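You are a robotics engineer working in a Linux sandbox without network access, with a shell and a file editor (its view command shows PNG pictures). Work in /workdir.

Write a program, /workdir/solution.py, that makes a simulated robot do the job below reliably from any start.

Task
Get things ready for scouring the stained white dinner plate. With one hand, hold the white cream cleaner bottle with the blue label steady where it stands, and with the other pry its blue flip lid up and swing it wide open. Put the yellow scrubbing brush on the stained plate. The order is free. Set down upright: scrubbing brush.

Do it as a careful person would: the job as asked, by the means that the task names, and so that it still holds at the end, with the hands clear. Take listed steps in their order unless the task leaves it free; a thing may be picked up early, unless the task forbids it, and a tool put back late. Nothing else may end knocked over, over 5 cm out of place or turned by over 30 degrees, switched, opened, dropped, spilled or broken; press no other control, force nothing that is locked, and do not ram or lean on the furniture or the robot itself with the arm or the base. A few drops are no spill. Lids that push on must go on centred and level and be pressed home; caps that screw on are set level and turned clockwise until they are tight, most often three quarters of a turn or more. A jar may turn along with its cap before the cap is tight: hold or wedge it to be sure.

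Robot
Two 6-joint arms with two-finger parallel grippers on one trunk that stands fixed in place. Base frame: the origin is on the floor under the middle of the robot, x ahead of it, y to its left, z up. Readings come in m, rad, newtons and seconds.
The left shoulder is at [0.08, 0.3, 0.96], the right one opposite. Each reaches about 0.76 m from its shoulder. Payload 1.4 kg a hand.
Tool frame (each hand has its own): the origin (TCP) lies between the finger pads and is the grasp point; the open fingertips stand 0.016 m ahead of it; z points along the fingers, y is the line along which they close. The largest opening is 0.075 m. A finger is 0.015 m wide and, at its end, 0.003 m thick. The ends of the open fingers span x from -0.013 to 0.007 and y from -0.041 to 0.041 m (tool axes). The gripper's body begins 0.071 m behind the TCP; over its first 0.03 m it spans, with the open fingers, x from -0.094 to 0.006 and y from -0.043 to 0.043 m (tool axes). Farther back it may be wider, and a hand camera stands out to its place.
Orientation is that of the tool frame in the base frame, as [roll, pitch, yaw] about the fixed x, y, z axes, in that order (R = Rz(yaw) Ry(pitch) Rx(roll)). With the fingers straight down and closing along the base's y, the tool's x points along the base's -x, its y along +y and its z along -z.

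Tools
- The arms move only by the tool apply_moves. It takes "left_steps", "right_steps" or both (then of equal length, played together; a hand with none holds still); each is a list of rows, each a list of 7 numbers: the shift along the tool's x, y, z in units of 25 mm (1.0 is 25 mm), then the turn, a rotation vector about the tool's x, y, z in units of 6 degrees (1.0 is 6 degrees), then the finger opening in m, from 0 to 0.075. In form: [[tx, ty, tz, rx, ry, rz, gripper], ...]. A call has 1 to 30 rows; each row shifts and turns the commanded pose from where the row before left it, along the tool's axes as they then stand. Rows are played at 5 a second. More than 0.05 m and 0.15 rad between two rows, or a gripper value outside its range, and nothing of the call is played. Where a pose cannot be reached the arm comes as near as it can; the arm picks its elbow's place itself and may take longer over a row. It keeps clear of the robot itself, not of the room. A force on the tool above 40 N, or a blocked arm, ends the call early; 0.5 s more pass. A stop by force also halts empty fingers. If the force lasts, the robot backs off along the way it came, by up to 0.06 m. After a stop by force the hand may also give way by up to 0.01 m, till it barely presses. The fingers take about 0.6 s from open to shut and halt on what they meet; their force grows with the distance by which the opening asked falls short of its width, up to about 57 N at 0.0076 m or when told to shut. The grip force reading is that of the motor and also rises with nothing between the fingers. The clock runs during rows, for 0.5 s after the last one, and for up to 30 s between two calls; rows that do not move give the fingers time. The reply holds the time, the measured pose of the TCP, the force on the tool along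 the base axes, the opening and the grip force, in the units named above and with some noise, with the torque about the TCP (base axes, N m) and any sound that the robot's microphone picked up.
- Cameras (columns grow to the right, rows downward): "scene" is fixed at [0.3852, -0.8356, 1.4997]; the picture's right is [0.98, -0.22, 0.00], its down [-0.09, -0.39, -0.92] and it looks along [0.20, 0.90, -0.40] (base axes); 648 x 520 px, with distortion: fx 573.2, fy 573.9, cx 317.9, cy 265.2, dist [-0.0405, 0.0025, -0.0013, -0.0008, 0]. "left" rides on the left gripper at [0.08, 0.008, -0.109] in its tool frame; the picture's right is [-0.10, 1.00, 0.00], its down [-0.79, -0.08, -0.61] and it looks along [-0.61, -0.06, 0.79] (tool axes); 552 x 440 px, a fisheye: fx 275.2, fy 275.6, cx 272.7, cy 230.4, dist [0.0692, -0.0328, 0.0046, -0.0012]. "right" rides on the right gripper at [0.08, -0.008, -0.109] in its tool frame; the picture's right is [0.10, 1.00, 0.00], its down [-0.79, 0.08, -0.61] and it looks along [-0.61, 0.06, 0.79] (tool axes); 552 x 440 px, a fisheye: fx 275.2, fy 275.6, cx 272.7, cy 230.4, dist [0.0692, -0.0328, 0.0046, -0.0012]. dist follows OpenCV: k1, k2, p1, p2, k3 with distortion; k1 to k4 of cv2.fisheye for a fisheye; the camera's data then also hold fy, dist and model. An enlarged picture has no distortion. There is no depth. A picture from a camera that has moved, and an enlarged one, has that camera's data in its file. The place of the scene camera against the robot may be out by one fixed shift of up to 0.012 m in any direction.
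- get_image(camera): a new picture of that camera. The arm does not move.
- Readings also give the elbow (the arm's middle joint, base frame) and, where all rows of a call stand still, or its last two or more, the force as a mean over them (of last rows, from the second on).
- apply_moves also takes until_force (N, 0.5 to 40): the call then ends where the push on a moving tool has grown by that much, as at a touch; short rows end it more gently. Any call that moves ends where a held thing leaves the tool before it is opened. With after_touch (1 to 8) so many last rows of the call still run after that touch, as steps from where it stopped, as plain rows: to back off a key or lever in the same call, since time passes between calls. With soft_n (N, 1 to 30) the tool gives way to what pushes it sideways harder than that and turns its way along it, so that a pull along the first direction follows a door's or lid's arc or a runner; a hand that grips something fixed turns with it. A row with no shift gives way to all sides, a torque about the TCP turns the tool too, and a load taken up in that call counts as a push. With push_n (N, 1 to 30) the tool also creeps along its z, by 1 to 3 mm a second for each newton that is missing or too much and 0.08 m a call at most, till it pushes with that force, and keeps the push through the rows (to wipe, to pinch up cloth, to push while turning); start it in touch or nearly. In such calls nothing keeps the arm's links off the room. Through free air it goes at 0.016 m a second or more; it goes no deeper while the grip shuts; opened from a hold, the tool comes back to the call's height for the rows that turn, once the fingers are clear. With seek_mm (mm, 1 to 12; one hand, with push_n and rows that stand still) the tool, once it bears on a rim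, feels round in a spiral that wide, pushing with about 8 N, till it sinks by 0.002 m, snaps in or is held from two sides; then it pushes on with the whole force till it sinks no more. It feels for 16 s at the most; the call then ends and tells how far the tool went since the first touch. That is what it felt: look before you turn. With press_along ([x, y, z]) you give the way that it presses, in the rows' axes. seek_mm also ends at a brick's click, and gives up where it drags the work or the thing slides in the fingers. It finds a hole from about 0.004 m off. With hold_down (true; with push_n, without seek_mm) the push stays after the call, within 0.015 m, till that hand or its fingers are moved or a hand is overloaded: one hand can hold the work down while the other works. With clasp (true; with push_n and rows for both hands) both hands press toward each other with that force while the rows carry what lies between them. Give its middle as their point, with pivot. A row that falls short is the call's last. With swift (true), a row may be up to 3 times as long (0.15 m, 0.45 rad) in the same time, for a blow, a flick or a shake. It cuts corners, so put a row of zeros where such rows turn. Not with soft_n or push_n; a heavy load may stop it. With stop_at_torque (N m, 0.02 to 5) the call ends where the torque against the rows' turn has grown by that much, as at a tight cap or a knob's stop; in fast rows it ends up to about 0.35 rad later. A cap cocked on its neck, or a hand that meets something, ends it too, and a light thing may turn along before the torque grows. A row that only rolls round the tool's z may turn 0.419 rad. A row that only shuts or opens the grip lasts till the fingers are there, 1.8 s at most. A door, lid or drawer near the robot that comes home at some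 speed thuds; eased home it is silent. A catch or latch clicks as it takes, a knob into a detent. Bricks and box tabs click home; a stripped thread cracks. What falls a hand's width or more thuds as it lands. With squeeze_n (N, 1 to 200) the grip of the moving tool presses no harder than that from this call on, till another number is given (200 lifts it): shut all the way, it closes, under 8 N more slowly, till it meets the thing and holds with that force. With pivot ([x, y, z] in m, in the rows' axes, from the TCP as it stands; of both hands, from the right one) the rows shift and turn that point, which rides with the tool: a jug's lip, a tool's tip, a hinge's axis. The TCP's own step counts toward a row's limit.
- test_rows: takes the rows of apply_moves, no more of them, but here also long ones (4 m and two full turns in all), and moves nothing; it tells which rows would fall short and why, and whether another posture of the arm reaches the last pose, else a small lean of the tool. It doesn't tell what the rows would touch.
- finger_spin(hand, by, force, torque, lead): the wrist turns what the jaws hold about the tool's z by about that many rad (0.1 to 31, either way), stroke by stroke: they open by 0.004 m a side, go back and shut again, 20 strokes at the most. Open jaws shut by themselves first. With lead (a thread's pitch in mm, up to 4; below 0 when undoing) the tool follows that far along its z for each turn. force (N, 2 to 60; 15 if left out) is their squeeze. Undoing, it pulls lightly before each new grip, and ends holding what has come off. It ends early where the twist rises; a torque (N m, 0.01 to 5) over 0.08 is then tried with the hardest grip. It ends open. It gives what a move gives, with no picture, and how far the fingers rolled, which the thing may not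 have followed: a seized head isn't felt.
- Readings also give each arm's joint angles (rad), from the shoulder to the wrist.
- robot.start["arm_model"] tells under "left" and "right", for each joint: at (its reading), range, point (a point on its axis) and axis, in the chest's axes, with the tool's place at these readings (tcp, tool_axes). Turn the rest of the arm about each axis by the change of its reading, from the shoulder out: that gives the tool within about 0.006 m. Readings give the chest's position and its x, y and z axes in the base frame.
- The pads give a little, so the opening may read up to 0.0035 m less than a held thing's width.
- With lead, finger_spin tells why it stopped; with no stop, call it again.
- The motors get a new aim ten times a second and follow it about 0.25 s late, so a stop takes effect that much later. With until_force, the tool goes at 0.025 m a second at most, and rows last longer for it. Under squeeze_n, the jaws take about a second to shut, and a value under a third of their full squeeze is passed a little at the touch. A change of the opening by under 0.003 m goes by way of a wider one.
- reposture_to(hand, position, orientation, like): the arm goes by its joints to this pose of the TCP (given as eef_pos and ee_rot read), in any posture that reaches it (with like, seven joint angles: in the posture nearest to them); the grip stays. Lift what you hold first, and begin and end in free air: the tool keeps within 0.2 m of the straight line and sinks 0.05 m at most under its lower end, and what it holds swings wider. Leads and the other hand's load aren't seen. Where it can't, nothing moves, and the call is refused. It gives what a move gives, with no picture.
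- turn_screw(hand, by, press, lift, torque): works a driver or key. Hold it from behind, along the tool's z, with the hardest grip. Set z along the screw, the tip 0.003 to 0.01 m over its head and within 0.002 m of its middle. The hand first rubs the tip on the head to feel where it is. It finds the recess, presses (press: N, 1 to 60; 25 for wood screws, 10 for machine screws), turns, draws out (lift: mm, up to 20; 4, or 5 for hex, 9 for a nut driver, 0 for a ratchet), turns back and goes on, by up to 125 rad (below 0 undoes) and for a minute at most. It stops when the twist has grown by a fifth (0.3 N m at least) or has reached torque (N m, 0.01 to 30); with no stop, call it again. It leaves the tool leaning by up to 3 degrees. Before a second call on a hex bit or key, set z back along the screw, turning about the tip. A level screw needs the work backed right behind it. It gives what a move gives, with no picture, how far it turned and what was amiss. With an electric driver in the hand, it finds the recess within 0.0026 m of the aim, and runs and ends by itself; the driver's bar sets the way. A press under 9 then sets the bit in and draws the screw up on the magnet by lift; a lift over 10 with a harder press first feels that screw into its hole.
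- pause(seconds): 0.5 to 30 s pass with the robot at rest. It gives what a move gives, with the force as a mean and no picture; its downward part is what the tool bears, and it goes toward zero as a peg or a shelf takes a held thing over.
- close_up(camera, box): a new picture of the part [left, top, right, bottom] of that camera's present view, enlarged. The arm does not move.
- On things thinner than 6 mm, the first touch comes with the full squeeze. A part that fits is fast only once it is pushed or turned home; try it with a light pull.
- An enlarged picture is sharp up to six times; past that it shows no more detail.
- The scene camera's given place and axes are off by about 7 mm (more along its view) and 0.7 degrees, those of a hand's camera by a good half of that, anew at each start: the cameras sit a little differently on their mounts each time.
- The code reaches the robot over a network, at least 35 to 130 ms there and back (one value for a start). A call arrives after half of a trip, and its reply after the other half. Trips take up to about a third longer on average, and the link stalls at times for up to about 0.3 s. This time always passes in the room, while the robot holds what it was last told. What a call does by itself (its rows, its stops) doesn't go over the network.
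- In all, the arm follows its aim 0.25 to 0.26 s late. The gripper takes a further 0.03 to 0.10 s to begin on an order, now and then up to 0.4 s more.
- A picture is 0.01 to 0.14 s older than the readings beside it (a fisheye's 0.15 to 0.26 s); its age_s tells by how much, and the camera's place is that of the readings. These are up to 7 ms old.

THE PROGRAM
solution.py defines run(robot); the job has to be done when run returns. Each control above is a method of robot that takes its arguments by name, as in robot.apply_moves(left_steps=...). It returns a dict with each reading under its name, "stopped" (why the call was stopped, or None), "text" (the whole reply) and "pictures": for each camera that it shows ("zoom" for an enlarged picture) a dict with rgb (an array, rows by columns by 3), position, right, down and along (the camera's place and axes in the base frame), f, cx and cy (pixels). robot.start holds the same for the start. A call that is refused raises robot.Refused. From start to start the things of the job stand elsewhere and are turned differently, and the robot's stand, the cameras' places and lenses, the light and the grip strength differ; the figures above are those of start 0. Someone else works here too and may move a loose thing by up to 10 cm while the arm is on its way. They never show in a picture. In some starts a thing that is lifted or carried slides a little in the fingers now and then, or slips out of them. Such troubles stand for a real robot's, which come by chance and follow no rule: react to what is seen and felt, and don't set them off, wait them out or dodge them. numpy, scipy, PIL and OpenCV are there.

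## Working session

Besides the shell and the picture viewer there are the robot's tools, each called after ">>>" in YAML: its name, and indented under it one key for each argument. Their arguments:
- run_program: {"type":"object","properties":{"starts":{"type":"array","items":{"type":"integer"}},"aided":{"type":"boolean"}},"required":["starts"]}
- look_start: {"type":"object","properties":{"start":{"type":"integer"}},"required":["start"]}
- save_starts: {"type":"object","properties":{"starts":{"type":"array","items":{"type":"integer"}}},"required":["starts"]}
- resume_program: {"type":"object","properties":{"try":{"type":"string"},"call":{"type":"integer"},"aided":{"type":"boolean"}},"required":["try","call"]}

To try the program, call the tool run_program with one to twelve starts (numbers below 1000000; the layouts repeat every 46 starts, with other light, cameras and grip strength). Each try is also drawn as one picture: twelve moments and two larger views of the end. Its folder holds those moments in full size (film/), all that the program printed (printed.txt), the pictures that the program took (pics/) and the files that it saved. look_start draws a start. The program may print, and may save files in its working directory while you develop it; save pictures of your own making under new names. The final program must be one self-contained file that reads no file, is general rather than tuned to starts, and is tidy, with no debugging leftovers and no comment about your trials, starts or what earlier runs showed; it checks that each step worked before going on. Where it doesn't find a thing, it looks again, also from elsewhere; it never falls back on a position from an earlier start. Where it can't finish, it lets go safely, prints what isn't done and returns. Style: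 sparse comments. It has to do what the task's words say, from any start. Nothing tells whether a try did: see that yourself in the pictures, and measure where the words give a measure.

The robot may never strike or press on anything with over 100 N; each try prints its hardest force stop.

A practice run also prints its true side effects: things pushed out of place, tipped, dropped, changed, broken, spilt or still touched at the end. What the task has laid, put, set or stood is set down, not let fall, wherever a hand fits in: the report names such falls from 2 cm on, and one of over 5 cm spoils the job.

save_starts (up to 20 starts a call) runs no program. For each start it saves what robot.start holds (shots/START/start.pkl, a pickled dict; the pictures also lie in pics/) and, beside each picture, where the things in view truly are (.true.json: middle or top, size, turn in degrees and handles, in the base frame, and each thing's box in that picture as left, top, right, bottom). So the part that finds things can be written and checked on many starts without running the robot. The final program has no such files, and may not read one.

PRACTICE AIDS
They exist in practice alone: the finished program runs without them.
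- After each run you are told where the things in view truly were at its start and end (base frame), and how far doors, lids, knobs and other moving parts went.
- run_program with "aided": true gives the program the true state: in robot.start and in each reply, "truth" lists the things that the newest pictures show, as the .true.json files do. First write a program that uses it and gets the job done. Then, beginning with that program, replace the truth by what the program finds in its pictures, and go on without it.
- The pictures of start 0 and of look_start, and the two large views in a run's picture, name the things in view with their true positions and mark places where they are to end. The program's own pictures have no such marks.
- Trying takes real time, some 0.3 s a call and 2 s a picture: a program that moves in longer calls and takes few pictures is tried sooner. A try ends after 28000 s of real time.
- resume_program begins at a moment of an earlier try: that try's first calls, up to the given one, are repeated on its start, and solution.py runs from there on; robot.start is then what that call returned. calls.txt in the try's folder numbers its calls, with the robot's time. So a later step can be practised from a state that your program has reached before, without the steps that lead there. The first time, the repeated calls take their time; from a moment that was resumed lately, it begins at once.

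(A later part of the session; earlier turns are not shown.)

```bash
cd /workdir; cat src/1_vision.py
```

```text
"""Sets the scrubbing brush on the stained plate, then holds the cream cleaner and opens its flip lid."""
import copy
from collections import namedtuple
from itertools import product

import cv2
import numpy as np
from numpy.linalg import inv, norm
from scipy.ndimage import gaussian_filter1d, map_coordinates
from scipy.spatial.distance import cdist
from scipy.spatial.transform import Rotation

X, Y, Z = np.eye(3)
COUNTER = 0.90


def unit(v):
    return v / (norm(v, axis=-1, keepdims=True) + 1e-12)


def wrap(degrees):
    return (degrees + 180) % 360 - 180


def azimuth(v):
    return np.degrees(np.arctan2(v[1], v[0]))


def shift(offset):
    T = np.tile(np.eye(4), np.shape(offset)[:-1] + (1, 1))
    T[..., :3, 3] = offset
    return T


def spin(axis, degrees):
    T = np.tile(np.eye(4), np.shape(degrees) + (1, 1))
    turns = np.multiply.outer(np.radians(np.ravel(degrees)), axis)
    T[..., :3, :3] = Rotation.from_rotvec(turns).as_matrix().reshape(np.shape(degrees) + (3, 3))
    return T


def along(axis, lengths):
    return shift(np.multiply.outer(lengths, axis))


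def apply(T, points):
    return np.atleast_2d(points) @ np.swapaxes(T[..., :3, :3], -1, -2) + T[..., None, :3, 3]


def carried(T, balls):
    centres = apply(T, balls[:, :3])
    return np.concatenate([centres, np.broadcast_to(balls[:, 3:], centres.shape[:-1] + (1,))], -1)


def frame(x):
    """Pose of a thing from its parameters: position, lean about the base's x and y, yaw (degrees)."""
    return shift(x[:3]) @ spin(x[3] * X + x[4] * Y, 1) @ spin(Z, x[5])


# ---------------------------------------------------------------- pictures

class View:
    def __init__(self, picture, offset=0.0):
        self.rgb = cv2.GaussianBlur(picture["rgb"].astype(np.float32), (0, 0), 0.8)
        self.size = np.array(self.rgb.shape[1::-1])
        self.pos = np.array(picture["position"], float) + offset
        u, _, v = np.linalg.svd(np.array([picture["right"], picture["down"], picture["along"]], float))
        self.axes = u @ v
        self.f = np.array([picture["f"], picture.get("fy", picture["f"])])
        self.c = np.array([picture["cx"], picture["cy"]])
        self.fisheye = picture.get("model") == "fisheye"
        self.k = list(picture.get("dist", []))[:4 if self.fisheye else 2]
        self.clear = np.ones(self.rgb.shape[:2], np.float32)

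    def hide(self, balls, target):
        """Leaves out the pixels covered by those of the balls that are nearer than the target."""
        centres = balls[:, :3] - self.pos
        tangent = norm(centres, axis=1) ** 2 - balls[:, 3] ** 2
        near = (tangent > 0) & (norm(centres[:, :2], axis=1) < norm((target - self.pos)[:2]))
        rays = self.ray(np.stack(np.meshgrid(*(np.arange(1.5, n, 4) for n in self.size)), -1))
        free = (rays @ centres[near].T < np.sqrt(tangent[near])).all(-1)
        self.clear = cv2.resize(free.astype(np.float32), tuple(self.size))
        return self

    def moved(self, T):
        view = copy.copy(self)
        view.pos, view.axes = apply(T, self.pos)[0], self.axes @ T[:3, :3].T
        return view

    def gain(self, t):
        return np.polyval(self.k[::-1] + [1], np.minimum(t * t, 2.5))

    def project(self, points):
        d = (points - self.pos) @ self.axes.T
        r = np.hypot(d[..., 0], d[..., 1]) + 1e-12
        t = np.arctan2(r, d[..., 2]) if self.fisheye else r / np.maximum(d[..., 2], 0.01)
        return d[..., :2] * (t * self.gain(t) / r)[..., None] * self.f + self.c

    def ray(self, uv):
        m = (uv - self.c) / self.f
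        t = r = norm(m, axis=-1, keepdims=True) + 1e-12
        for _ in range(8):
            t = r / self.gain(t)
        t = t if self.fisheye else np.arctan(t)
        return np.concatenate([m / r * np.sin(t), np.cos(t)], -1) @ self.axes

    def scale(self, point):
        """Pixels per metre at a point."""
        side = unit(np.cross(point - self.pos, self.axes[1]))
        return norm(self.project(point + 1e-3 * side) - self.project(point)) * 1e3

    def inside(self, uv, margin=0):
        return np.all((uv >= margin) & (uv <= self.size - 1 - margin), -1)

    def box(self, points, margin):
        """Left, top, right and bottom of the pixels within a margin (m) of the points."""
        uv, r = self.project(np.atleast_2d(points)), max(margin * self.scale(np.atleast_2d(points).mean(0)), 12)
        corners = np.clip(uv.min(0) - r, 0, self.size - 24), np.clip(uv.max(0) + r, 24, self.size)
        return np.hstack(corners).astype(int).tolist()


def sample(image, uv):
    if image.ndim == 3:
        return np.stack([sample(image[..., k], uv) for k in range(image.shape[2])], -1)
    return map_coordinates(image, [uv[..., 1], uv[..., 0]], order=1, mode="nearest")


def shrink(image, size):
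    return cv2.resize(image, tuple(size), interpolation=cv2.INTER_AREA)


def ramp(x, low, high):
    return np.clip((x - low) / (high - low), 0, 1)


def blue(rgb):
    r, b = np.maximum(rgb[..., 0], 0.75 * rgb[..., 1]), rgb[..., 2]
    grey = (abs(b - r) < 0.15 * r) & (r > 50)
    if grey.any():
        b = b * np.median(r[grey] / b[grey])
    return ramp((b - r) / (b + r + 30), 0.05, 0.17)


def yellow(rgb):
    r, g, b = rgb[..., 0], rgb[..., 1], rgb[..., 2]
    warm = np.minimum(r, g)
    return ramp((warm - b) / (warm + b + 40), 0.10, 0.24) * ramp(r / (g + 1), 0.92, 1.0) * ramp(warm, 35, 60)


def china(rgb):
    """White, or the yellow of a brush that stands on it."""
    low, high = rgb.min(-1), rgb.max(-1)
    white = ramp(low / np.percentile(low[::4, ::4], 98), 0.35, 0.6) * ramp(low / (high + 1), 0.55, 0.7)
    return np.maximum(white, 0.6 * yellow(rgb))


class Silhouette:
    """A thing's coloured convex parts in a picture, less the blinds that hide them."""

    def __init__(self, view, thing, x):
        parts, blinds = thing.visible(apply(inv(frame(x)), view.pos)[0])
        self.view, self.vertices = view, np.vstack(parts + blinds)
        self.blind = np.arange(len(parts + blinds)) >= len(parts)
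        self.points = thing.placed(x, self.vertices)
        self.uv = np.clip(view.project(self.points), -9000, 9000).astype(np.float32)
        ends = np.cumsum([0] + [len(part) for part in parts + blinds])
        self.hulls = [a + cv2.convexHull(self.uv[a:b], returnPoints=False)[:, 0] for a, b in zip(ends, ends[1:])]

    def mask(self, size):
        mask = np.zeros(2 * size[::-1], np.uint8)
        for hull, blind in zip(self.hulls, self.blind):
            corners = (self.uv[hull] + 0.5) * 2 * size / self.view.size - 0.5
            cv2.fillConvexPoly(mask, np.round(corners * 16).astype(np.int32), 0 if blind else 255, shift=4)
        return shrink(mask, size).astype(np.float32) / 255

    def outline(self, gap):
        """Samples along the edge, a gap (m) apart: two vertices, the share of the second and the outward normal."""
        i, j = np.hstack(self.hulls), np.hstack([np.roll(hull, -1) for hull in self.hulls])
        owner = np.repeat(np.arange(len(self.hulls)), [len(hull) for hull in self.hulls])
        edge = self.uv[j] - self.uv[i]
        length = norm(self.points[j] - self.points[i], axis=1) + 1e-9
        run = np.cumsum(length)
        at = np.arange(gap / 2, run[-1], gap)
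        e = np.searchsorted(run, at)
        share, normal = np.c_[1 - (run[e] - at) / length[e]], unit(edge[e, ::-1] * [1, -1])
        probe = self.view.project(self.points[i[e]] * (1 - share) + self.points[j[e]] * share) + 0.3 * normal
        q = probe[:, None] - self.uv[i]
        firsts = np.searchsorted(owner, np.arange(len(self.hulls)))
        within = np.minimum.reduceat(edge[:, 0] * q[..., 1] - edge[:, 1] * q[..., 0], firsts, 1) > 0
        blind = self.blind[owner[e]]
        keep = (within.any(1) == blind) & ~within[:, self.blind].any(1)
        keep &= self.view.inside(probe, 4) & (sample(self.view.clear, probe) > 0.5)
        return i[e][keep], j[e][keep], share[keep], np.where(blind[:, None], -normal, normal)[keep]


def search(view, tone, thing, guesses, radius):
    """Slides the silhouette of each guess over the picture; gives (overlap, parameters), the best first."""
    found, maps = [], {}
    for x in guesses:
        middle = apply(frame(x), thing.middle)[0]
        px = view.scale(middle)
        step = max(1, int(px * thing.grain))
        size, r = view.size // step, int(radius * px / step) + 1
        if step not in maps:
            maps[step] = [shrink(tone * view.clear, size), shrink(1 - view.clear, size)]
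        mask = Silhouette(view, thing, x).mask(size)
        if mask.sum() < 20:
            continue
        u, v, w, h = cv2.boundingRect((mask > 0).astype(np.uint8))
        rim = int(0.02 * px / step) + 1
        mask = np.pad(mask[v:v + h, u:u + w], rim)
        around = cv2.dilate(mask, np.ones((2 * rim + 1, 2 * rim + 1))) - mask
        shown, hidden = (np.pad(m, r + rim)[v:v + h + 2 * (r + rim), u:u + w + 2 * (r + rim)] for m in maps[step])
        inner, outer, lost = (cv2.matchTemplate(image, template, cv2.TM_CCORR)
                              for image, template in ((shown, mask), (shown, around), (hidden, mask)))
        _, overlap, _, at = cv2.minMaxLoc(inner / (mask.sum() + outer - 0.8 * lost))
        ray = view.ray(view.project(middle) + (np.array(at) - r) * view.size / size)
        moved = view.pos + ray * norm(middle - view.pos) - middle
        found.append((overlap, np.r_[x[:3] + moved, x[3:]]))
    return sorted(found, key=lambda item: -item[0])


def fit(view, tone, thing, prior, spread, reaches, start=None):
    """Pulls the silhouette onto the picture's edges; gives the share of it that matches and the parameters."""
    x, spread, match = np.array(prior if start is None else start, float), np.array(spread, float), 0.0
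    px = view.scale(apply(frame(x), thing.middle)[0])
    for reach in np.maximum(np.array(reaches) * px, 2.5):
        shape = Silhouette(view, thing, x)
        i, j, share, normal = shape.outline(thing.grain)
        if len(i) < 12:
            return 0.0, x

        def pixels(y):
            points = thing.placed(y, shape.vertices)
            return view.project(points[i] * (1 - share) + points[j] * share)

        uv = pixels(x)
        t, dt = np.linspace(-2 * reach, 2 * reach, 41, retstep=True)
        line = uv[:, None] + t[:, None] * normal[:, None]
        if reach > max(0.0025 * px, 2.5):
            edge = np.maximum(-gaussian_filter1d(sample(tone, line), 1.2, axis=1, order=1), 0)
        else:
            slope = gaussian_filter1d(np.sqrt(sample(view.rgb, line) + 4), 1.2, axis=1, order=1)
            slope = norm(slope, axis=2) / dt
            sides = sample(tone, uv[:, None] + np.c_[[-2, -1, 1, 2]] * (0.001 * px + 1.5) * normal[:, None])
            edge = slope / (slope + 0.5) * ramp(sides[:, :2].max(1) - sides[:, 2:].min(1), 0, 0.4)[:, None]
        k = np.argmax((edge * np.exp(-0.3 * (t / reach) ** 2))[:, 1:-1], 1) + 1
        a, b, c = (edge[np.arange(len(k)), k + d] for d in (-1, 0, 1))
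        offset = t[k] + dt * np.clip(0.5 * (a - c) / (a - 2 * b + c - 1e-9), -1, 1)
        weight = ramp(b / (np.percentile(b, 75) + 1e-6), 0.15, 0.6)
        jac = np.stack([((pixels(x + 0.01 * d) - uv) * normal).sum(1) * 100 for d in np.diag(spread)], 1)
        noise, move = max(0.8, reach / 4), np.zeros(len(x))
        for n in range(8):
            miss = (offset - jac @ move) / noise / (1 + 3 / (1 + n))
            weighted = jac.T * weight / (1 + miss ** 2) ** 2 / noise ** 2 * min(1, 60 / len(i))
            move = np.linalg.solve(weighted @ jac + np.eye(len(x)), weighted @ offset + (prior - x) / spread)
        x = x + move * spread
        match = np.mean((weight > 0) & (abs(offset - jac @ move) < 1 + 0.0004 * px))
    return match, x


# ---------------------------------------------------------------- the things, as convex parts

def ring(radius, z, n=40):
    a = np.linspace(0, 2 * np.pi, n, endpoint=False)
    return np.column_stack([np.column_stack([np.cos(a), np.sin(a)]) * radius, np.full(n, z)])


class Thing:
    farthest, foot = 1.0, 0.0
    least, likely, sure = 0.3, 0.45, 0.62  # qualities of a fit: to follow it, to accept it, to look no further

    def visible(self, eye):
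        return self.parts, []

    def stances(self, x):
        """The ways it may rest there, each with the doubt that it must overcome."""
        return [(x, 0)]

    def whole(self, view, x):
        """Whether the view shows the part that tells it from other things of its colour."""
        return True

    def pose(self, x):
        return frame(x)

    def placed(self, x, vertices):
        return apply(self.pose(x), vertices)

    def corners(self, x):
        return self.placed(x, np.vstack(self.parts))

    def solid(self, x):
        return carried(self.pose(x), self.balls)


class Plate(Thing):
    name, colour, middle, grain, yaws = "plate", staticmethod(china), 0.02 * Z, 0.005, [0]
    parts = [np.vstack([ring(0.135, 0.024), ring(0.135, 0.021), ring(0.08, 0.0)])]
    balls = np.array([[*p, 0.014] for p in np.vstack([ring(0.122, 0.012, 36), ring(0.095, 0.006, 24)])])


class Brush(Thing):
    """The origin lies under its middle and x runs toward its point. A seventh parameter is its roll."""
    name, colour, middle, grain = "brush", staticmethod(yellow), 0.04 * Z, 0.003
    yaws, farthest, least, sure = range(0, 360, 15), 0.9, 0.5, 0.75
    fallen, propped, leaning = 105.5, 80, 25  # its roll: handle on the counter, on the plate's rim, in the air
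    bar, block = np.array([-0.0096, 0, 0.0743]), np.array([-0.005, 0.012, 0.018])
    balls = np.array([[x, 0, z, r] for x in np.linspace(-0.055, 0.05, 5) for z, r in ((0.025, 0.032), (0.066, 0.019))])

    def __init__(self):
        plan = np.array([[-81.6, 17], [-76.6, 23.2], [37.6, 31.6], [53.6, 28.6], [78.6, 8.3], [81.6, 4]])
        plan = np.vstack([plan, plan * [1, -1]])
        inner = plan - 2.4 * unit(plan * [0.2, 1])
        layers = ((inner, 23.3), (plan, 25.7), (plan, 33.3), (inner, 35.7))
        block = np.vstack([np.column_stack([edge, np.full(len(edge), z)]) for edge, z in layers])
        path = np.array([[-65.7, 35.7], [-66.7, 59.9], [-61.5, 70], [-51.7, 74.3],
                         [32.5, 74.3], [42.3, 70], [49.9, 59.9], [54.3, 35.7]])
        way = unit(np.diff(path, axis=0))
        way = unit(np.vstack([way[:1], way[1:] + way[:-1], way[-1:]]))
        c, s = ring(1, 0, 12).T[:2]
        cuts = [np.column_stack([p[0] - 9.7 * d[1] * c, 14.4 * s, p[1] + 9.7 * d[0] * c]) for p, d in zip(path, way)]
        self.parts = [part / 1000 for part in [block] + [np.vstack(pair) for pair in zip(cuts, cuts[1:])]]

    def stances(self, x):
        rolls = (self.fallen, 0.05), (self.propped, 0.08), (self.leaning, 0.12)
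        return [(np.r_[x[:6], 0], 0)] + [(np.r_[x[:6], way * roll], doubt) for roll, doubt in rolls for way in (1, -1)]

    def upright(self, x):
        return abs(x[6]) < 30

    def pose(self, x):
        side = x[6] / self.fallen
        return frame(x) @ shift([0, 0.04 * side, 0.037 * abs(side)]) @ spin(Y, -4.6 * abs(side)) @ spin(X, x[6])


class Cap(Thing):
    """The origin is the middle of the seam and the lid's tab faces -y. A seventh parameter is the lid's angle."""
    name, colour, middle, grain = "lid", staticmethod(blue), 0.01 * Z, 0.001
    hinge = np.array([0, 0.020, 0.002])
    lid = np.vstack([ring(0.01955, 0), ring(0.01955, 0.0085), ring(0.019, 0.0099), ring(0.0176, 0.0105)])
    tab = np.array(list(product((-0.006, 0.006), (-0.018, -0.0235), (0.003, 0.005))))
    parts = [lid, tab, np.vstack([ring(0.01955, 0), ring(0.01955, -0.0137)])]
    neck = np.vstack([ring(0.0168, -0.0137), ring(0.0175, -0.03)])
    shoulder = np.vstack([ring(0.017, -0.018), ring([0.0325, 0.0225], -0.042), ring([0.039, 0.0245], -0.056)])

    def swing(self, degrees):
        return shift(self.hinge) @ spin(X, -degrees) @ shift(-self.hinge)

    def visible(self, eye):
        return self.parts[:3], [self.neck, self.shoulder] if eye[2] < -0.0137 else []

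    def placed(self, x, vertices):
        n = len(self.lid) + len(self.tab)
        return super().placed(x, np.vstack([apply(self.swing(x[6]), vertices[:n]), vertices[n:]]))


class Bottle(Cap):
    """The cap with the blue of the front and back labels."""
    name, middle, grain, yaws, farthest = "bottle", -0.08 * Z, 0.002, range(0, 360, 15), 0.85
    foot = 0.205
    balls = np.array([[x, 0, z, 0.025] for x in (-0.017, 0.017) for z in np.linspace(-0.185, -0.06, 6)]
                     + [[0, 0, -0.035, 0.027], [0, 0, -0.003, 0.023]])

    def __init__(self):
        self.parts, self.normals = list(Cap.parts), []
        for side, half, top, bottom in ((-1, 0.0378, -0.071, -0.186), (1, 0.0345, -0.089, -0.180)):
            xs = half * np.array([-1, -0.91, -0.75, -0.45, 0, 0.45, 0.75, 0.91, 1])
            edge = np.column_stack([xs, side * 0.0234 * (1 - abs(xs / 0.04) ** 2.6) ** (1 / 2.6), 0 * xs])
            for k, (a, b) in enumerate(zip(edge, edge[1:])):
                solid = side < 0 or k in (0, 7)
                for band in [(top, bottom)] if solid else [(top, top - 0.01), (bottom + 0.003, bottom)]:
                    self.parts.append(np.array([p + z * Z for p in (a, b) for z in band]))
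                    self.normals.append(side * unit(np.cross(Z, b - a)))

    def visible(self, eye):
        cap, blinds = super().visible(eye)
        labels = [part for part, normal in zip(self.parts[3:], self.normals) if unit(eye - part[0]) @ normal > 0.03]
        return cap + labels, blinds[:1]

    def whole(self, view, x):
        return sample(blue(view.rgb), view.project(apply(frame(x), ring(0.012, -0.006)))).mean() > 0.3


PLATE, BRUSH, BOTTLE, CAP = Plate(), Brush(), Bottle(), Cap()
LID_ANGLES = range(0, 151, 10)


def standing(thing, xy, yaw=0.0):
    return np.array([*xy[:2], COUNTER + thing.foot, 0, 0, yaw] + [0] * (thing is not PLATE))


def turned(x, yaws):
    return [np.r_[x[:5], yaw, x[6:]] for yaw in yaws]


def candidates(view, thing):
    """Places on the counter where the thing may stand, the likeliest first."""
    tone, guesses, places = thing.colour(view.rgb), [], []
    for xy in product(np.arange(0.35, 0.96, 0.1), np.arange(-0.75, 0.56, 0.1)):
        x = standing(thing, xy)
        middle = x[:3] + thing.middle
        left, top, right, bottom = view.box(middle, 0.05)
        ahead = unit(middle - view.pos) @ view.axes[2] > 0.5
        if ahead and view.inside(view.project(middle)) and tone[top:bottom, left:right].max() > 0.7:
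            guesses += turned(x, thing.yaws[::3])
    for overlap, x in search(view, tone, thing, guesses, 0.06):
        ray = x[:3] + thing.middle - view.pos
        x[:3] += ray * (standing(thing, x)[2] - x[2]) / min(ray[2], -0.05)
        fresh = all(norm(x[:2] - other[:2]) > 0.1 for other in places)
        if overlap > 0.15 and fresh and norm(x[:2]) < thing.farthest:
            places.append(x)
    return places[:3]


def locate(view, thing, guesses, radius, spread):
    """Best fit near the guesses: its quality, from 0 to 1, and its parameters."""
    tone, best = thing.colour(view.rgb), (0.0, guesses[0])
    for _, x in search(view, tone, thing, guesses, radius)[:5]:
        prior = np.r_[guesses[0][:5], x[5:]]
        match, x = fit(view, tone, thing, prior, spread[:len(x)], [0.008, 0.006, 0.004, 0.003, 0.002, 0.001], x)
        for overlap, _ in search(view, tone, thing, [x], 0):
            best = max(best, (np.sqrt(match * max(overlap, 0)), x), key=lambda item: item[0])
    return best


def locate_lid(view, x, angles):
    """Fits the cap at each of the lid's angles; those near x's own are preferred."""
    fits = [locate(view, CAP, [np.r_[x[:6], angle]], 0.012, [0.008] * 3 + [1.5, 1.5, 2, 2 if angle > 8 else 0.2])
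            for angle in angles]
    return max(fits, key=lambda item: item[0] - 0.002 * min(abs(item[1][6] - x[6]), 35))


FINGERTIPS = np.array([[0.0045, -0.0392, 0.015], [0.0045, 0.0392, 0.015]])


def mount_error(view):
    """The shift of a hand's camera that puts the open fingertips where they are seen; all in the tool frame."""
    grey, across, known = view.rgb.mean(2), [], []
    for tip in FINGERTIPS:
        r = int(0.014 * view.scale(tip))
        left, top = np.maximum(view.project(tip).astype(int) - r, 0)
        patch = grey[top:top + 2 * r, left:left + 2 * r]
        _, labels = cv2.connectedComponents((patch < 0.55 * np.percentile(patch[:r // 2], 25)).astype(np.uint8))
        v, u = np.nonzero(labels == np.bincount(labels[-1], minlength=2)[1:].argmax() + 1)
        if len(v) < 100 or v.min() == 0:
            return None
        ray = view.ray(np.array([left + u[v < v.min() + r / 12].mean(), top + v.min()]))
        across.append(np.eye(3) - np.outer(ray, ray))
        known.append(across[-1] @ (tip - view.pos))
    error, residual = np.linalg.lstsq(np.vstack(across), np.hstack(known), rcond=None)[:2]
    return error if residual[0] < 0.002 ** 2 and norm(error) < 0.025 else None
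```

```bash
cd /workdir; cat src/2_plan.py
```

```text
# ---------------------------------------------------------------- arms and plans

UPPER, FORE, WRIST, BEND = 0.264, 0.2521, 0.074, 13.8
TCP = np.array([0.0435, 0, 0.1666])
LOWEST, HIGHEST = np.array([-147, -88, 0, -88, -88, -118]), np.array([147, 118, 175, 88, 88, 118])
OPEN, STANDOFF, LIFT = 0.075, 0.09, 0.058
PRY_HEIGHTS = 0.0025, 0.0045, 0.001, 0.006


def tool(heading, tilt):
    """Fingers toward the heading, tilted down, closing level."""
    return spin(Z, heading) @ spin(Y, 90 + np.asarray(tilt))


def trunk(side):
    return np.array([0.06, 0.3 * side, 0.96])


def posture(side, T):
    """Joint angles (degrees) for tool poses, and how much reach (m) the arm has to spare there."""
    x, y, z = (T[..., :3, k] for k in range(3))
    w = apply(T, -TCP)[..., 0, :] - trunk(side)
    out = unit(w * [1, 1, 0])
    pitch = (np.arctan2((z * out).sum(-1), z[..., 2]) + 1) % (2 * np.pi) - 1
    r, h = (w * out).sum(-1) - 0.02 - WRIST * np.sin(pitch), w[..., 2] - WRIST * np.cos(pitch)
    elbow = np.arccos(np.clip((r * r + h * h - UPPER ** 2 - FORE ** 2) / (2 * UPPER * FORE), -1, 1))
    lean = np.arctan2(r, h) - np.arctan2(FORE * np.sin(elbow), UPPER + FORE * np.cos(elbow))
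    axis = out * np.cos(pitch)[..., None] - Z * np.sin(pitch)[..., None]
    swivel = np.arcsin(np.clip((z * np.cross(Z, out)).sum(-1), -1, 1))
    roll = np.arctan2(-(y * axis).sum(-1), (x * axis).sum(-1))
    q = np.stack([np.arctan2(w[..., 1], w[..., 0]), lean, elbow, pitch - lean - elbow, swivel, roll], -1)
    return np.degrees(q) + [0, 0, BEND, -BEND, 0, 0], UPPER + FORE - np.hypot(r, h)


def links(side, q):
    """Frames of the forearm, the wrist and the tool."""
    q = np.moveaxis(q, -1, 0)
    shoulder = shift(trunk(side)) @ spin(Z, q[0]) @ shift(0.02 * X) @ spin(Y, q[1])
    forearm = shoulder @ shift(UPPER * Z) @ spin(Y, q[2] - BEND)
    wrist = forearm @ shift(FORE * Z) @ spin(Y, q[3] + BEND) @ shift(WRIST * Z)
    return forearm, wrist, wrist @ spin(X, -q[4]) @ spin(Z, q[5]) @ shift(TCP)


FOREARM = np.array([[0, 0, z, 0.045] for z in np.linspace(0, FORE, 5)])
MOTORS = np.array([[0, 0, 0, 0.038], [-0.07, 0, 0, 0.04]])
PALM = np.array([[x, y, -0.086, 0.019] for x in (-0.077, -0.044, -0.011) for y in (-0.03, 0, 0.03)]
                + [[-0.0435, 0, -0.125, 0.033], [0.02, 0, -0.115, 0.014]]
                + [[0.05, 0, -0.115, 0.012], [0.08, 0, -0.109, 0.022]])
SIGHTLINE = np.linspace([0.07, 0, -0.095, 0], [0.015, 0, -0.02, 0], 8)
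FINGER = [(0.009, 0.006, 1), (-0.012, 0.008, 2), (-0.036, 0.012, 3), (-0.06, 0.015, 4)]


def limbs(side, q, opening=None):
    """Balls that fill an arm; without an opening, the fingers are left out."""
    fingers = [[0.005 - r - 0.8 * (0.009 - z) * k / max(n - 1, 1), s * (opening / 2 + r), z, r]
               for z, r, n in FINGER for k in range(n) for s in (-1, 1) if opening is not None]
    shapes = FOREARM, MOTORS, np.vstack([PALM] + fingers)
    return np.concatenate([carried(T, balls) for T, balls in zip(links(side, q), shapes)], -2)


def gap(balls, others):
    flat = balls.reshape(-1, 4)
    nearest = (cdist(flat[:, :3], others[:, :3]) - others[:, 3]).min(1) - flat[:, 3]
    return nearest.reshape(balls.shape[:-1]).min(-1)


def headroom(balls):
    return (balls[..., 2] - balls[..., 3]).min(-1) - COUNTER


def unease(room, wanted):
    """No cost with the wanted room to spare, 1 with a third of it, and steeply more below."""
    return (np.maximum(1 - room / wanted, 0) * 1.5) ** 2 + 2000 * np.maximum(0.004 - room, 0)


def strain(side, T, opening, obstacles, target=None):
    """Cost of tool poses. The fingers alone may touch the target."""
    q, reach = posture(side, T)
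    slack = np.minimum(reach, 0.002 * np.minimum(q - LOWEST, HIGHEST - q).min(-1))
    cost, near = unease(slack, 0.03), slack > -0.01
    cost = np.where(near, cost, cost + 100)
    if near.any():
        body = limbs(side, q[near], opening)
        cost[near] += unease(headroom(body), 0.025)
        cost[near] += unease(gap(body, obstacles), 0.035)
        if target is not None:
            cost[near] += unease(gap(body[:, :len(FOREARM) + len(MOTORS) + len(PALM)], target), 0.015)
    return cost


def grid(*values):
    return np.array(list(product(*values)), float).T


def route(side, start, goal, opening, obstacles):
    """Tool poses along the cheapest of many two-leg paths of the joints."""
    a, b = posture(side, np.stack([start, goal]))[0]
    detours = np.random.default_rng(0).normal(size=(150, 6)) * [15, 20, 20, 20, 10, 0] * np.c_[np.linspace(0, 1.5, 150)]
    via, t = ((a + b) / 2 + detours)[:, None], np.c_[np.linspace(0, 1, 11)[1:]]
    q = np.concatenate([a + (via - a) * t, via + (b - via) * t], 1)
    body, poses = limbs(side, q, opening), links(side, q)[2]
    cost = unease(gap(body, obstacles), 0.08) + unease(headroom(body), 0.05)
    cost += unease(0.002 * np.minimum(q - LOWEST - [0, 0, BEND, 0, 0, 0], HIGHEST - q).min(-1), 0.02)
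    cost += unease(poses[..., 0, 3] - 0.15, 0.05) + unease(1.45 - body[..., 2].max(-1), 0.05)
    return poses[np.argmin(cost.mean(1) + 0.003 * norm(detours, axis=1))]


def shortfall(side, T):
    """How far a pose lies beyond the reach of a bent arm; a straight one reads its own friction as a great force."""
    return max(0.0065 - posture(side, T)[1], 0)


def reachable(side, T):
    return shift(shortfall(side, T) * unit(trunk(side) - T[:3, 3])) @ T


def difference(a, b):
    """Shift and turn (degrees) from pose a to pose b, in a's axes."""
    d = inv(a) @ b
    return d[:3, 3], np.degrees(Rotation.from_matrix(d[:3, :3]).as_rotvec())


def between(a, b, share):
    """The pose that lies this share of the way from a to b."""
    T = shift(a[:3, 3] + share * (b - a)[..., :3, 3])
    turn = Rotation.from_matrix(a[:3, :3].T @ b[..., :3, :3]).as_rotvec()
    T[..., :3, :3] = a[:3, :3] @ Rotation.from_rotvec(share * turn).as_matrix()
    return T


def backed(T, distance, rise=0.0):
    """The pose drawn back along the fingers, but never downward."""
    return shift(rise * Z - distance * unit(np.minimum(T[..., :3, 2], [1, 1, 0]))) @ T


Grips = namedtuple("Grips", "poses costs opening")  # tool poses in the brush's frame
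Carry = namedtuple("Carry", "cost side grip opening spot", defaults=[None] * 4)


def astride():
    """Over the handle of a standing brush."""
    tilts = 16, 20, 25, 30, 37, 45, 55, 68
    end, roll, tilt, offset = grid((0, 180), range(-36, 37, 12), tilts, (0, 0.016, 0.032))
    poses = shift(BRUSH.bar) @ spin(Z, end) @ along(-X, offset) @ spin(X, roll) @ shift(-0.004 * Z) @ tool(0, tilt)
    return Grips(poses, 20 * offset + abs(tilt - 37) / 60 + (roll / 20) ** 2, 0.06)


def looped(brush, point, leans, opening):
    """With one finger in the loop of a fallen brush; the finger's flare must pass the handle's legs."""
    way, (skew, lean, roll) = np.sign(brush[6]), grid(range(-63, 64, 9), leans, (-90, 90))
    poses = shift(np.multiply(point, [1, way, 1])) @ spin(X, way * lean) @ tool(skew - 90 * way, 0) @ spin(Z, roll)
    costs = (skew / 45) ** 2 + ((lean - 5) / 20) ** 2 + 100 * (way * poses[:, 1, 0] > 0.5)
    return Grips(poses @ shift(-0.008 * Z), costs, opening)


def pick_costs(side, brush, grips, obstacles):
    picks = BRUSH.pose(brush) @ grips.poses
    cost = grips.costs + strain(side, picks, grips.opening, obstacles[side], BRUSH.solid(brush))
    return cost + 0.5 * strain(side, backed(picks, STANDOFF, 0.02), grips.opening, obstacles[side])


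def plan_carry(brush, grips, spots, extra, obstacles):
    """The best hand, grip and spot to set the brush on."""
    goals, plans = np.stack([BRUSH.pose(spot) for spot in spots]), [Carry(np.inf)]
    for side in (1, -1):
        cost = pick_costs(side, brush, grips, obstacles)
        for k in np.flatnonzero(cost < min(20, cost.min() + 8)):
            grip = grips.poses[k]
            pick, drops = BRUSH.pose(brush) @ grip, goals @ grip
            way = shift(LIFT * Z) @ np.stack([between(pick, drops, share) for share in (0.15, 0.35, 0.6, 0.8, 1)])
            swept = carried(way @ inv(grip), BRUSH.balls)
            total = unease(np.minimum(gap(swept, obstacles[side]), headroom(swept)), 0.025)
            total = (total + 0.5 * strain(side, way, 0.03, obstacles[side])).max(0)
            total += cost[k] + extra + 0.5 * strain(side, drops, 0.03, obstacles[side])
            plans.append(Carry(total.min(), side, grip, grips.opening, spots[total.argmin()]))
    return min(plans, key=lambda plan: plan.cost)


def plate_spots(plate, swings):
    """Spots on the plate, the brush's length toward the nearer arm, and their costs."""
    outward = unit(min((plate[:2] - trunk(side)[:2] for side in (1, -1)), key=norm))
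    swing, end, short = grid(swings, (0, 180), np.linspace(0, 0.05, 6))
    spots = [[*(plate[:2] - distance * outward), COUNTER + 0.011, 0, 0, azimuth(outward) + turn, 0]
             for distance, turn in zip(short, swing + end)]
    return np.array(spots), (short / 0.02) ** 2 + abs(swing) / 100


def counter_spots(brush, origin, turns, roll, obstacles):
    """Spots near the brush or where it first stood, within easy reach but off the counter's edge, and their costs."""
    places = [brush[:2]] + [origin[:2]] * int(norm((origin - brush)[:2]) > 0.05)
    offsets = [(0, 0), (0, -0.07), (0, 0.07)] + [(0.02, -0.08), (0.02, 0.08), (0, -0.13), (0, 0.13)] * bool(roll)
    spots = np.array([[np.clip(0.55, x - 0.06, x + 0.02) - back, y + aside, COUNTER, 0, 0, brush[5] + turn, roll]
                      for (x, y), (back, aside), turn in product(places, offsets, turns)])
    room = gap(np.stack([BRUSH.solid(spot) for spot in spots]), np.vstack(list(obstacles.values())))
    return spots, 3 + 10 * norm((spots - brush)[:, :2], axis=1) + unease(room, 0.05)


def plan_placing(brush, plate, origin, obstacles):
    """The carry to the plate or, where no grip suits both ends, to a spot that turns the brush for it."""
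    grips = astride()
    direct = plan_carry(brush, grips, *plate_spots(plate, range(-30, 31, 10)), obstacles)
    if direct.cost < 6:
        return direct
    spots, costs = counter_spots(brush, origin, (-90, -60, -30, 30, 60, 90), 0, obstacles)
    costs += [plan_carry(spot, grips, *plate_spots(plate, [0]), obstacles).cost for spot in spots]
    return min(direct, plan_carry(brush, grips, spots, costs, obstacles), key=lambda plan: plan.cost)


def plan_centring(brush, plate, obstacles):
    """The slide that takes the brush nearer the plate's middle; the handle's near corner gives the longest reach."""
    end, roll, tilt = grid((0, 180), range(-24, 25, 12), (16, 18, 20, 25, 30, 37))
    poses = shift(BRUSH.bar) @ spin(Z, end) @ shift([-0.052, 0, -0.004]) @ spin(X, roll) @ tool(0, tilt)
    grips = Grips(poses @ shift(-0.007 * Z), abs(tilt - 25) / 60 + (roll / 15) ** 2, 0.06)
    spots, extra = plate_spots(plate, range(-30, 31, 10))
    gain = norm(brush[:2] - plate[:2]) - norm(spots[:, :2] - plate[:2], axis=1)
    extra = 3 * extra + (wrap(spots[:, 5] - brush[5]) / 25) ** 2 + 100 * (gain < 0.01)
    ends, plans = np.stack([BRUSH.pose(spot) for spot in spots])[:, None] @ grips.poses, []
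    for side in (1, -1):
        cost = pick_costs(side, brush, grips, obstacles) + strain(side, ends, 0.03, obstacles[side]) + extra[:, None]
        n, k = np.unravel_index(cost.argmin(), cost.shape)
        plans.append(Carry(cost[n, k], side, grips.poses[k], grips.opening, spots[n]))
    return min(plans, key=lambda plan: plan.cost)


def plan_righting(brush, origin, obstacles):
    """Stands a fallen brush up by its handle or, where that cannot be had, first shifts it by its block."""
    handle, block = looped(brush, BRUSH.bar, (0, 10, 20), 0.04), looped(brush, BRUSH.block, (-30, -15, 0, 15), 0.066)
    direct = plan_carry(brush, handle, *counter_spots(brush, origin, range(0, 360, 20), 0, obstacles), obstacles)
    if direct.cost < 9:
        return direct
    spots, costs = counter_spots(brush, origin, range(0, 360, 30), np.sign(brush[6]) * BRUSH.fallen, obstacles)
    costs += [3 + 2 * min(pick_costs(side, spot, handle, obstacles).min() for side in (1, -1)) for spot in spots]
    return min(direct, plan_carry(brush, block, spots, costs, obstacles), key=lambda plan: plan.cost)


def pinches(angle, heading, tilt, height=0.0025):
    """Tool poses, in the bottle's frame, that take the lid by its sides; a shut one just above the seam."""
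    if angle < 15:
        return CAP.swing(angle) @ shift(height * Z) @ tool(heading, tilt) @ shift([-0.0055, 0, -0.004])
    return shift(apply(CAP.swing(angle), 0.005 * Z)[0] + 0.002 * Z) @ tool(heading, tilt) @ shift(-0.002 * Z)


def plan_stroke(side, bottle, obstacles, holder):
    """Gives (cost, heading and tilt in the bottle's frame, the degrees to swing)."""
    obstacles = np.vstack([obstacles, holder + [0, 0, 0, 0.008]])
    facing, skew, tilt = grid((90, -90), range(-40, 41, 8), range(-30, 61, 6))
    start, plans = pinches(bottle[6], facing + skew, tilt), []
    cost = (skew / 25) ** 2 + strain(side, frame(bottle) @ start, 0.06, obstacles, BOTTLE.solid(bottle))
    cost += 0.3 * strain(side, backed(frame(bottle) @ start, STANDOFF, 0.02), 0.06, obstacles)
    sightline = carried(frame(bottle) @ start, SIGHTLINE)
    cost += unease(np.maximum(gap(sightline, holder) + 0.02, 0.004), 0.04) * (4 if bottle[6] < 15 else 1)
    worst = 0
    for turn in (12, 24, 36):
        ends = frame(bottle) @ CAP.swing(turn) @ start
        worst = np.maximum(worst, strain(side, ends, 0.04, obstacles, BOTTLE.solid(bottle)))
        middle = tilt + np.sign(facing) * turn / 2
        total = cost + worst + ((middle - 10) / 40) ** 2 + (36 / turn - 1) * (2 if bottle[6] < 15 else 1)
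        k = total.argmin()
        plans.append((total[k], facing[k] + skew[k], tilt[k], turn))
    return min(plans)


def bottle_grips():
    """Tool poses in the bottle's frame and their costs: across its flat body or, from any side, round its shoulder."""
    end, skew, tilt, height, depth = grid((0, 180), range(-21, 22, 7), (4, 12, 20), (-0.11, -0.09), (0.002, 0.016))
    body = along(Z, height) @ tool(end + skew, tilt) @ along(-Z, depth)
    costs = (skew / 12) ** 2 + 30 * depth * (1 + abs(skew) / 4) + abs(tilt - 12) / 40
    heading, tilt, depth = grid(range(0, 360, 12), (-26, -18, -10), (0.002, 0.008))
    shoulder = shift(-0.03 * Z) @ tool(heading, tilt) @ along(-Z, depth)
    return np.vstack([body, shoulder]), np.r_[costs, 4 + 60 * depth]


GRIPS, GRIP_COSTS = bottle_grips()


def grip_costs(side, bottle, obstacles):
    holds = frame(bottle) @ GRIPS
    cost = GRIP_COSTS + strain(side, holds, 0.06, obstacles, BOTTLE.solid(bottle))
    cost += 0.5 * unease(posture(side, holds @ shift(0.01 * Z))[1], 0.005) * (GRIPS[:, 2, 3] > -0.06)
    return cost + 0.5 * strain(side, backed(holds, STANDOFF, 0.02), OPEN, obstacles)


def plan_hold(bottle, obstacles):
    """Gives (cost, side, grip) of the hold that leaves the other hand the most room at the lid."""
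    best = 30, None, None
    for side in (1, -1):
        cost = grip_costs(side, bottle, obstacles)
        for k in np.argsort(cost)[:40]:
            total, holder = cost[k], limbs(side, posture(side, frame(bottle) @ GRIPS[k])[0], 0.05)
            for angle, weight in ((0, 1), (112, 0.5), (60, 0.5)):
                if total < best[0]:
                    total += weight * plan_stroke(-side, np.r_[bottle[:6], angle], obstacles, holder)[0]
            if total < best[0]:
                best = total, side, GRIPS[k]
    return best


def nearest_hold(bottle, obstacles, least):
    """Gives (place, side, grip) for the nearest place, at least so far off, where both hands can work on the bottle."""
    far = max((1, -1), key=lambda side: norm(bottle[:3] - trunk(side)))
    for distance in (0, 0.01, 0.02, 0.03, 0.04, 0.05, 0.06, 0.08, 0.1, 0.14):
        if distance >= least:
            place = np.r_[bottle[:2] + distance * unit((trunk(far) - bottle[:3])[:2]), bottle[2:]]
            cost, side, grip = plan_hold(place, obstacles)
            if side and (cost < 20 or not distance):
                return place, side, grip
    return None, None, None
```

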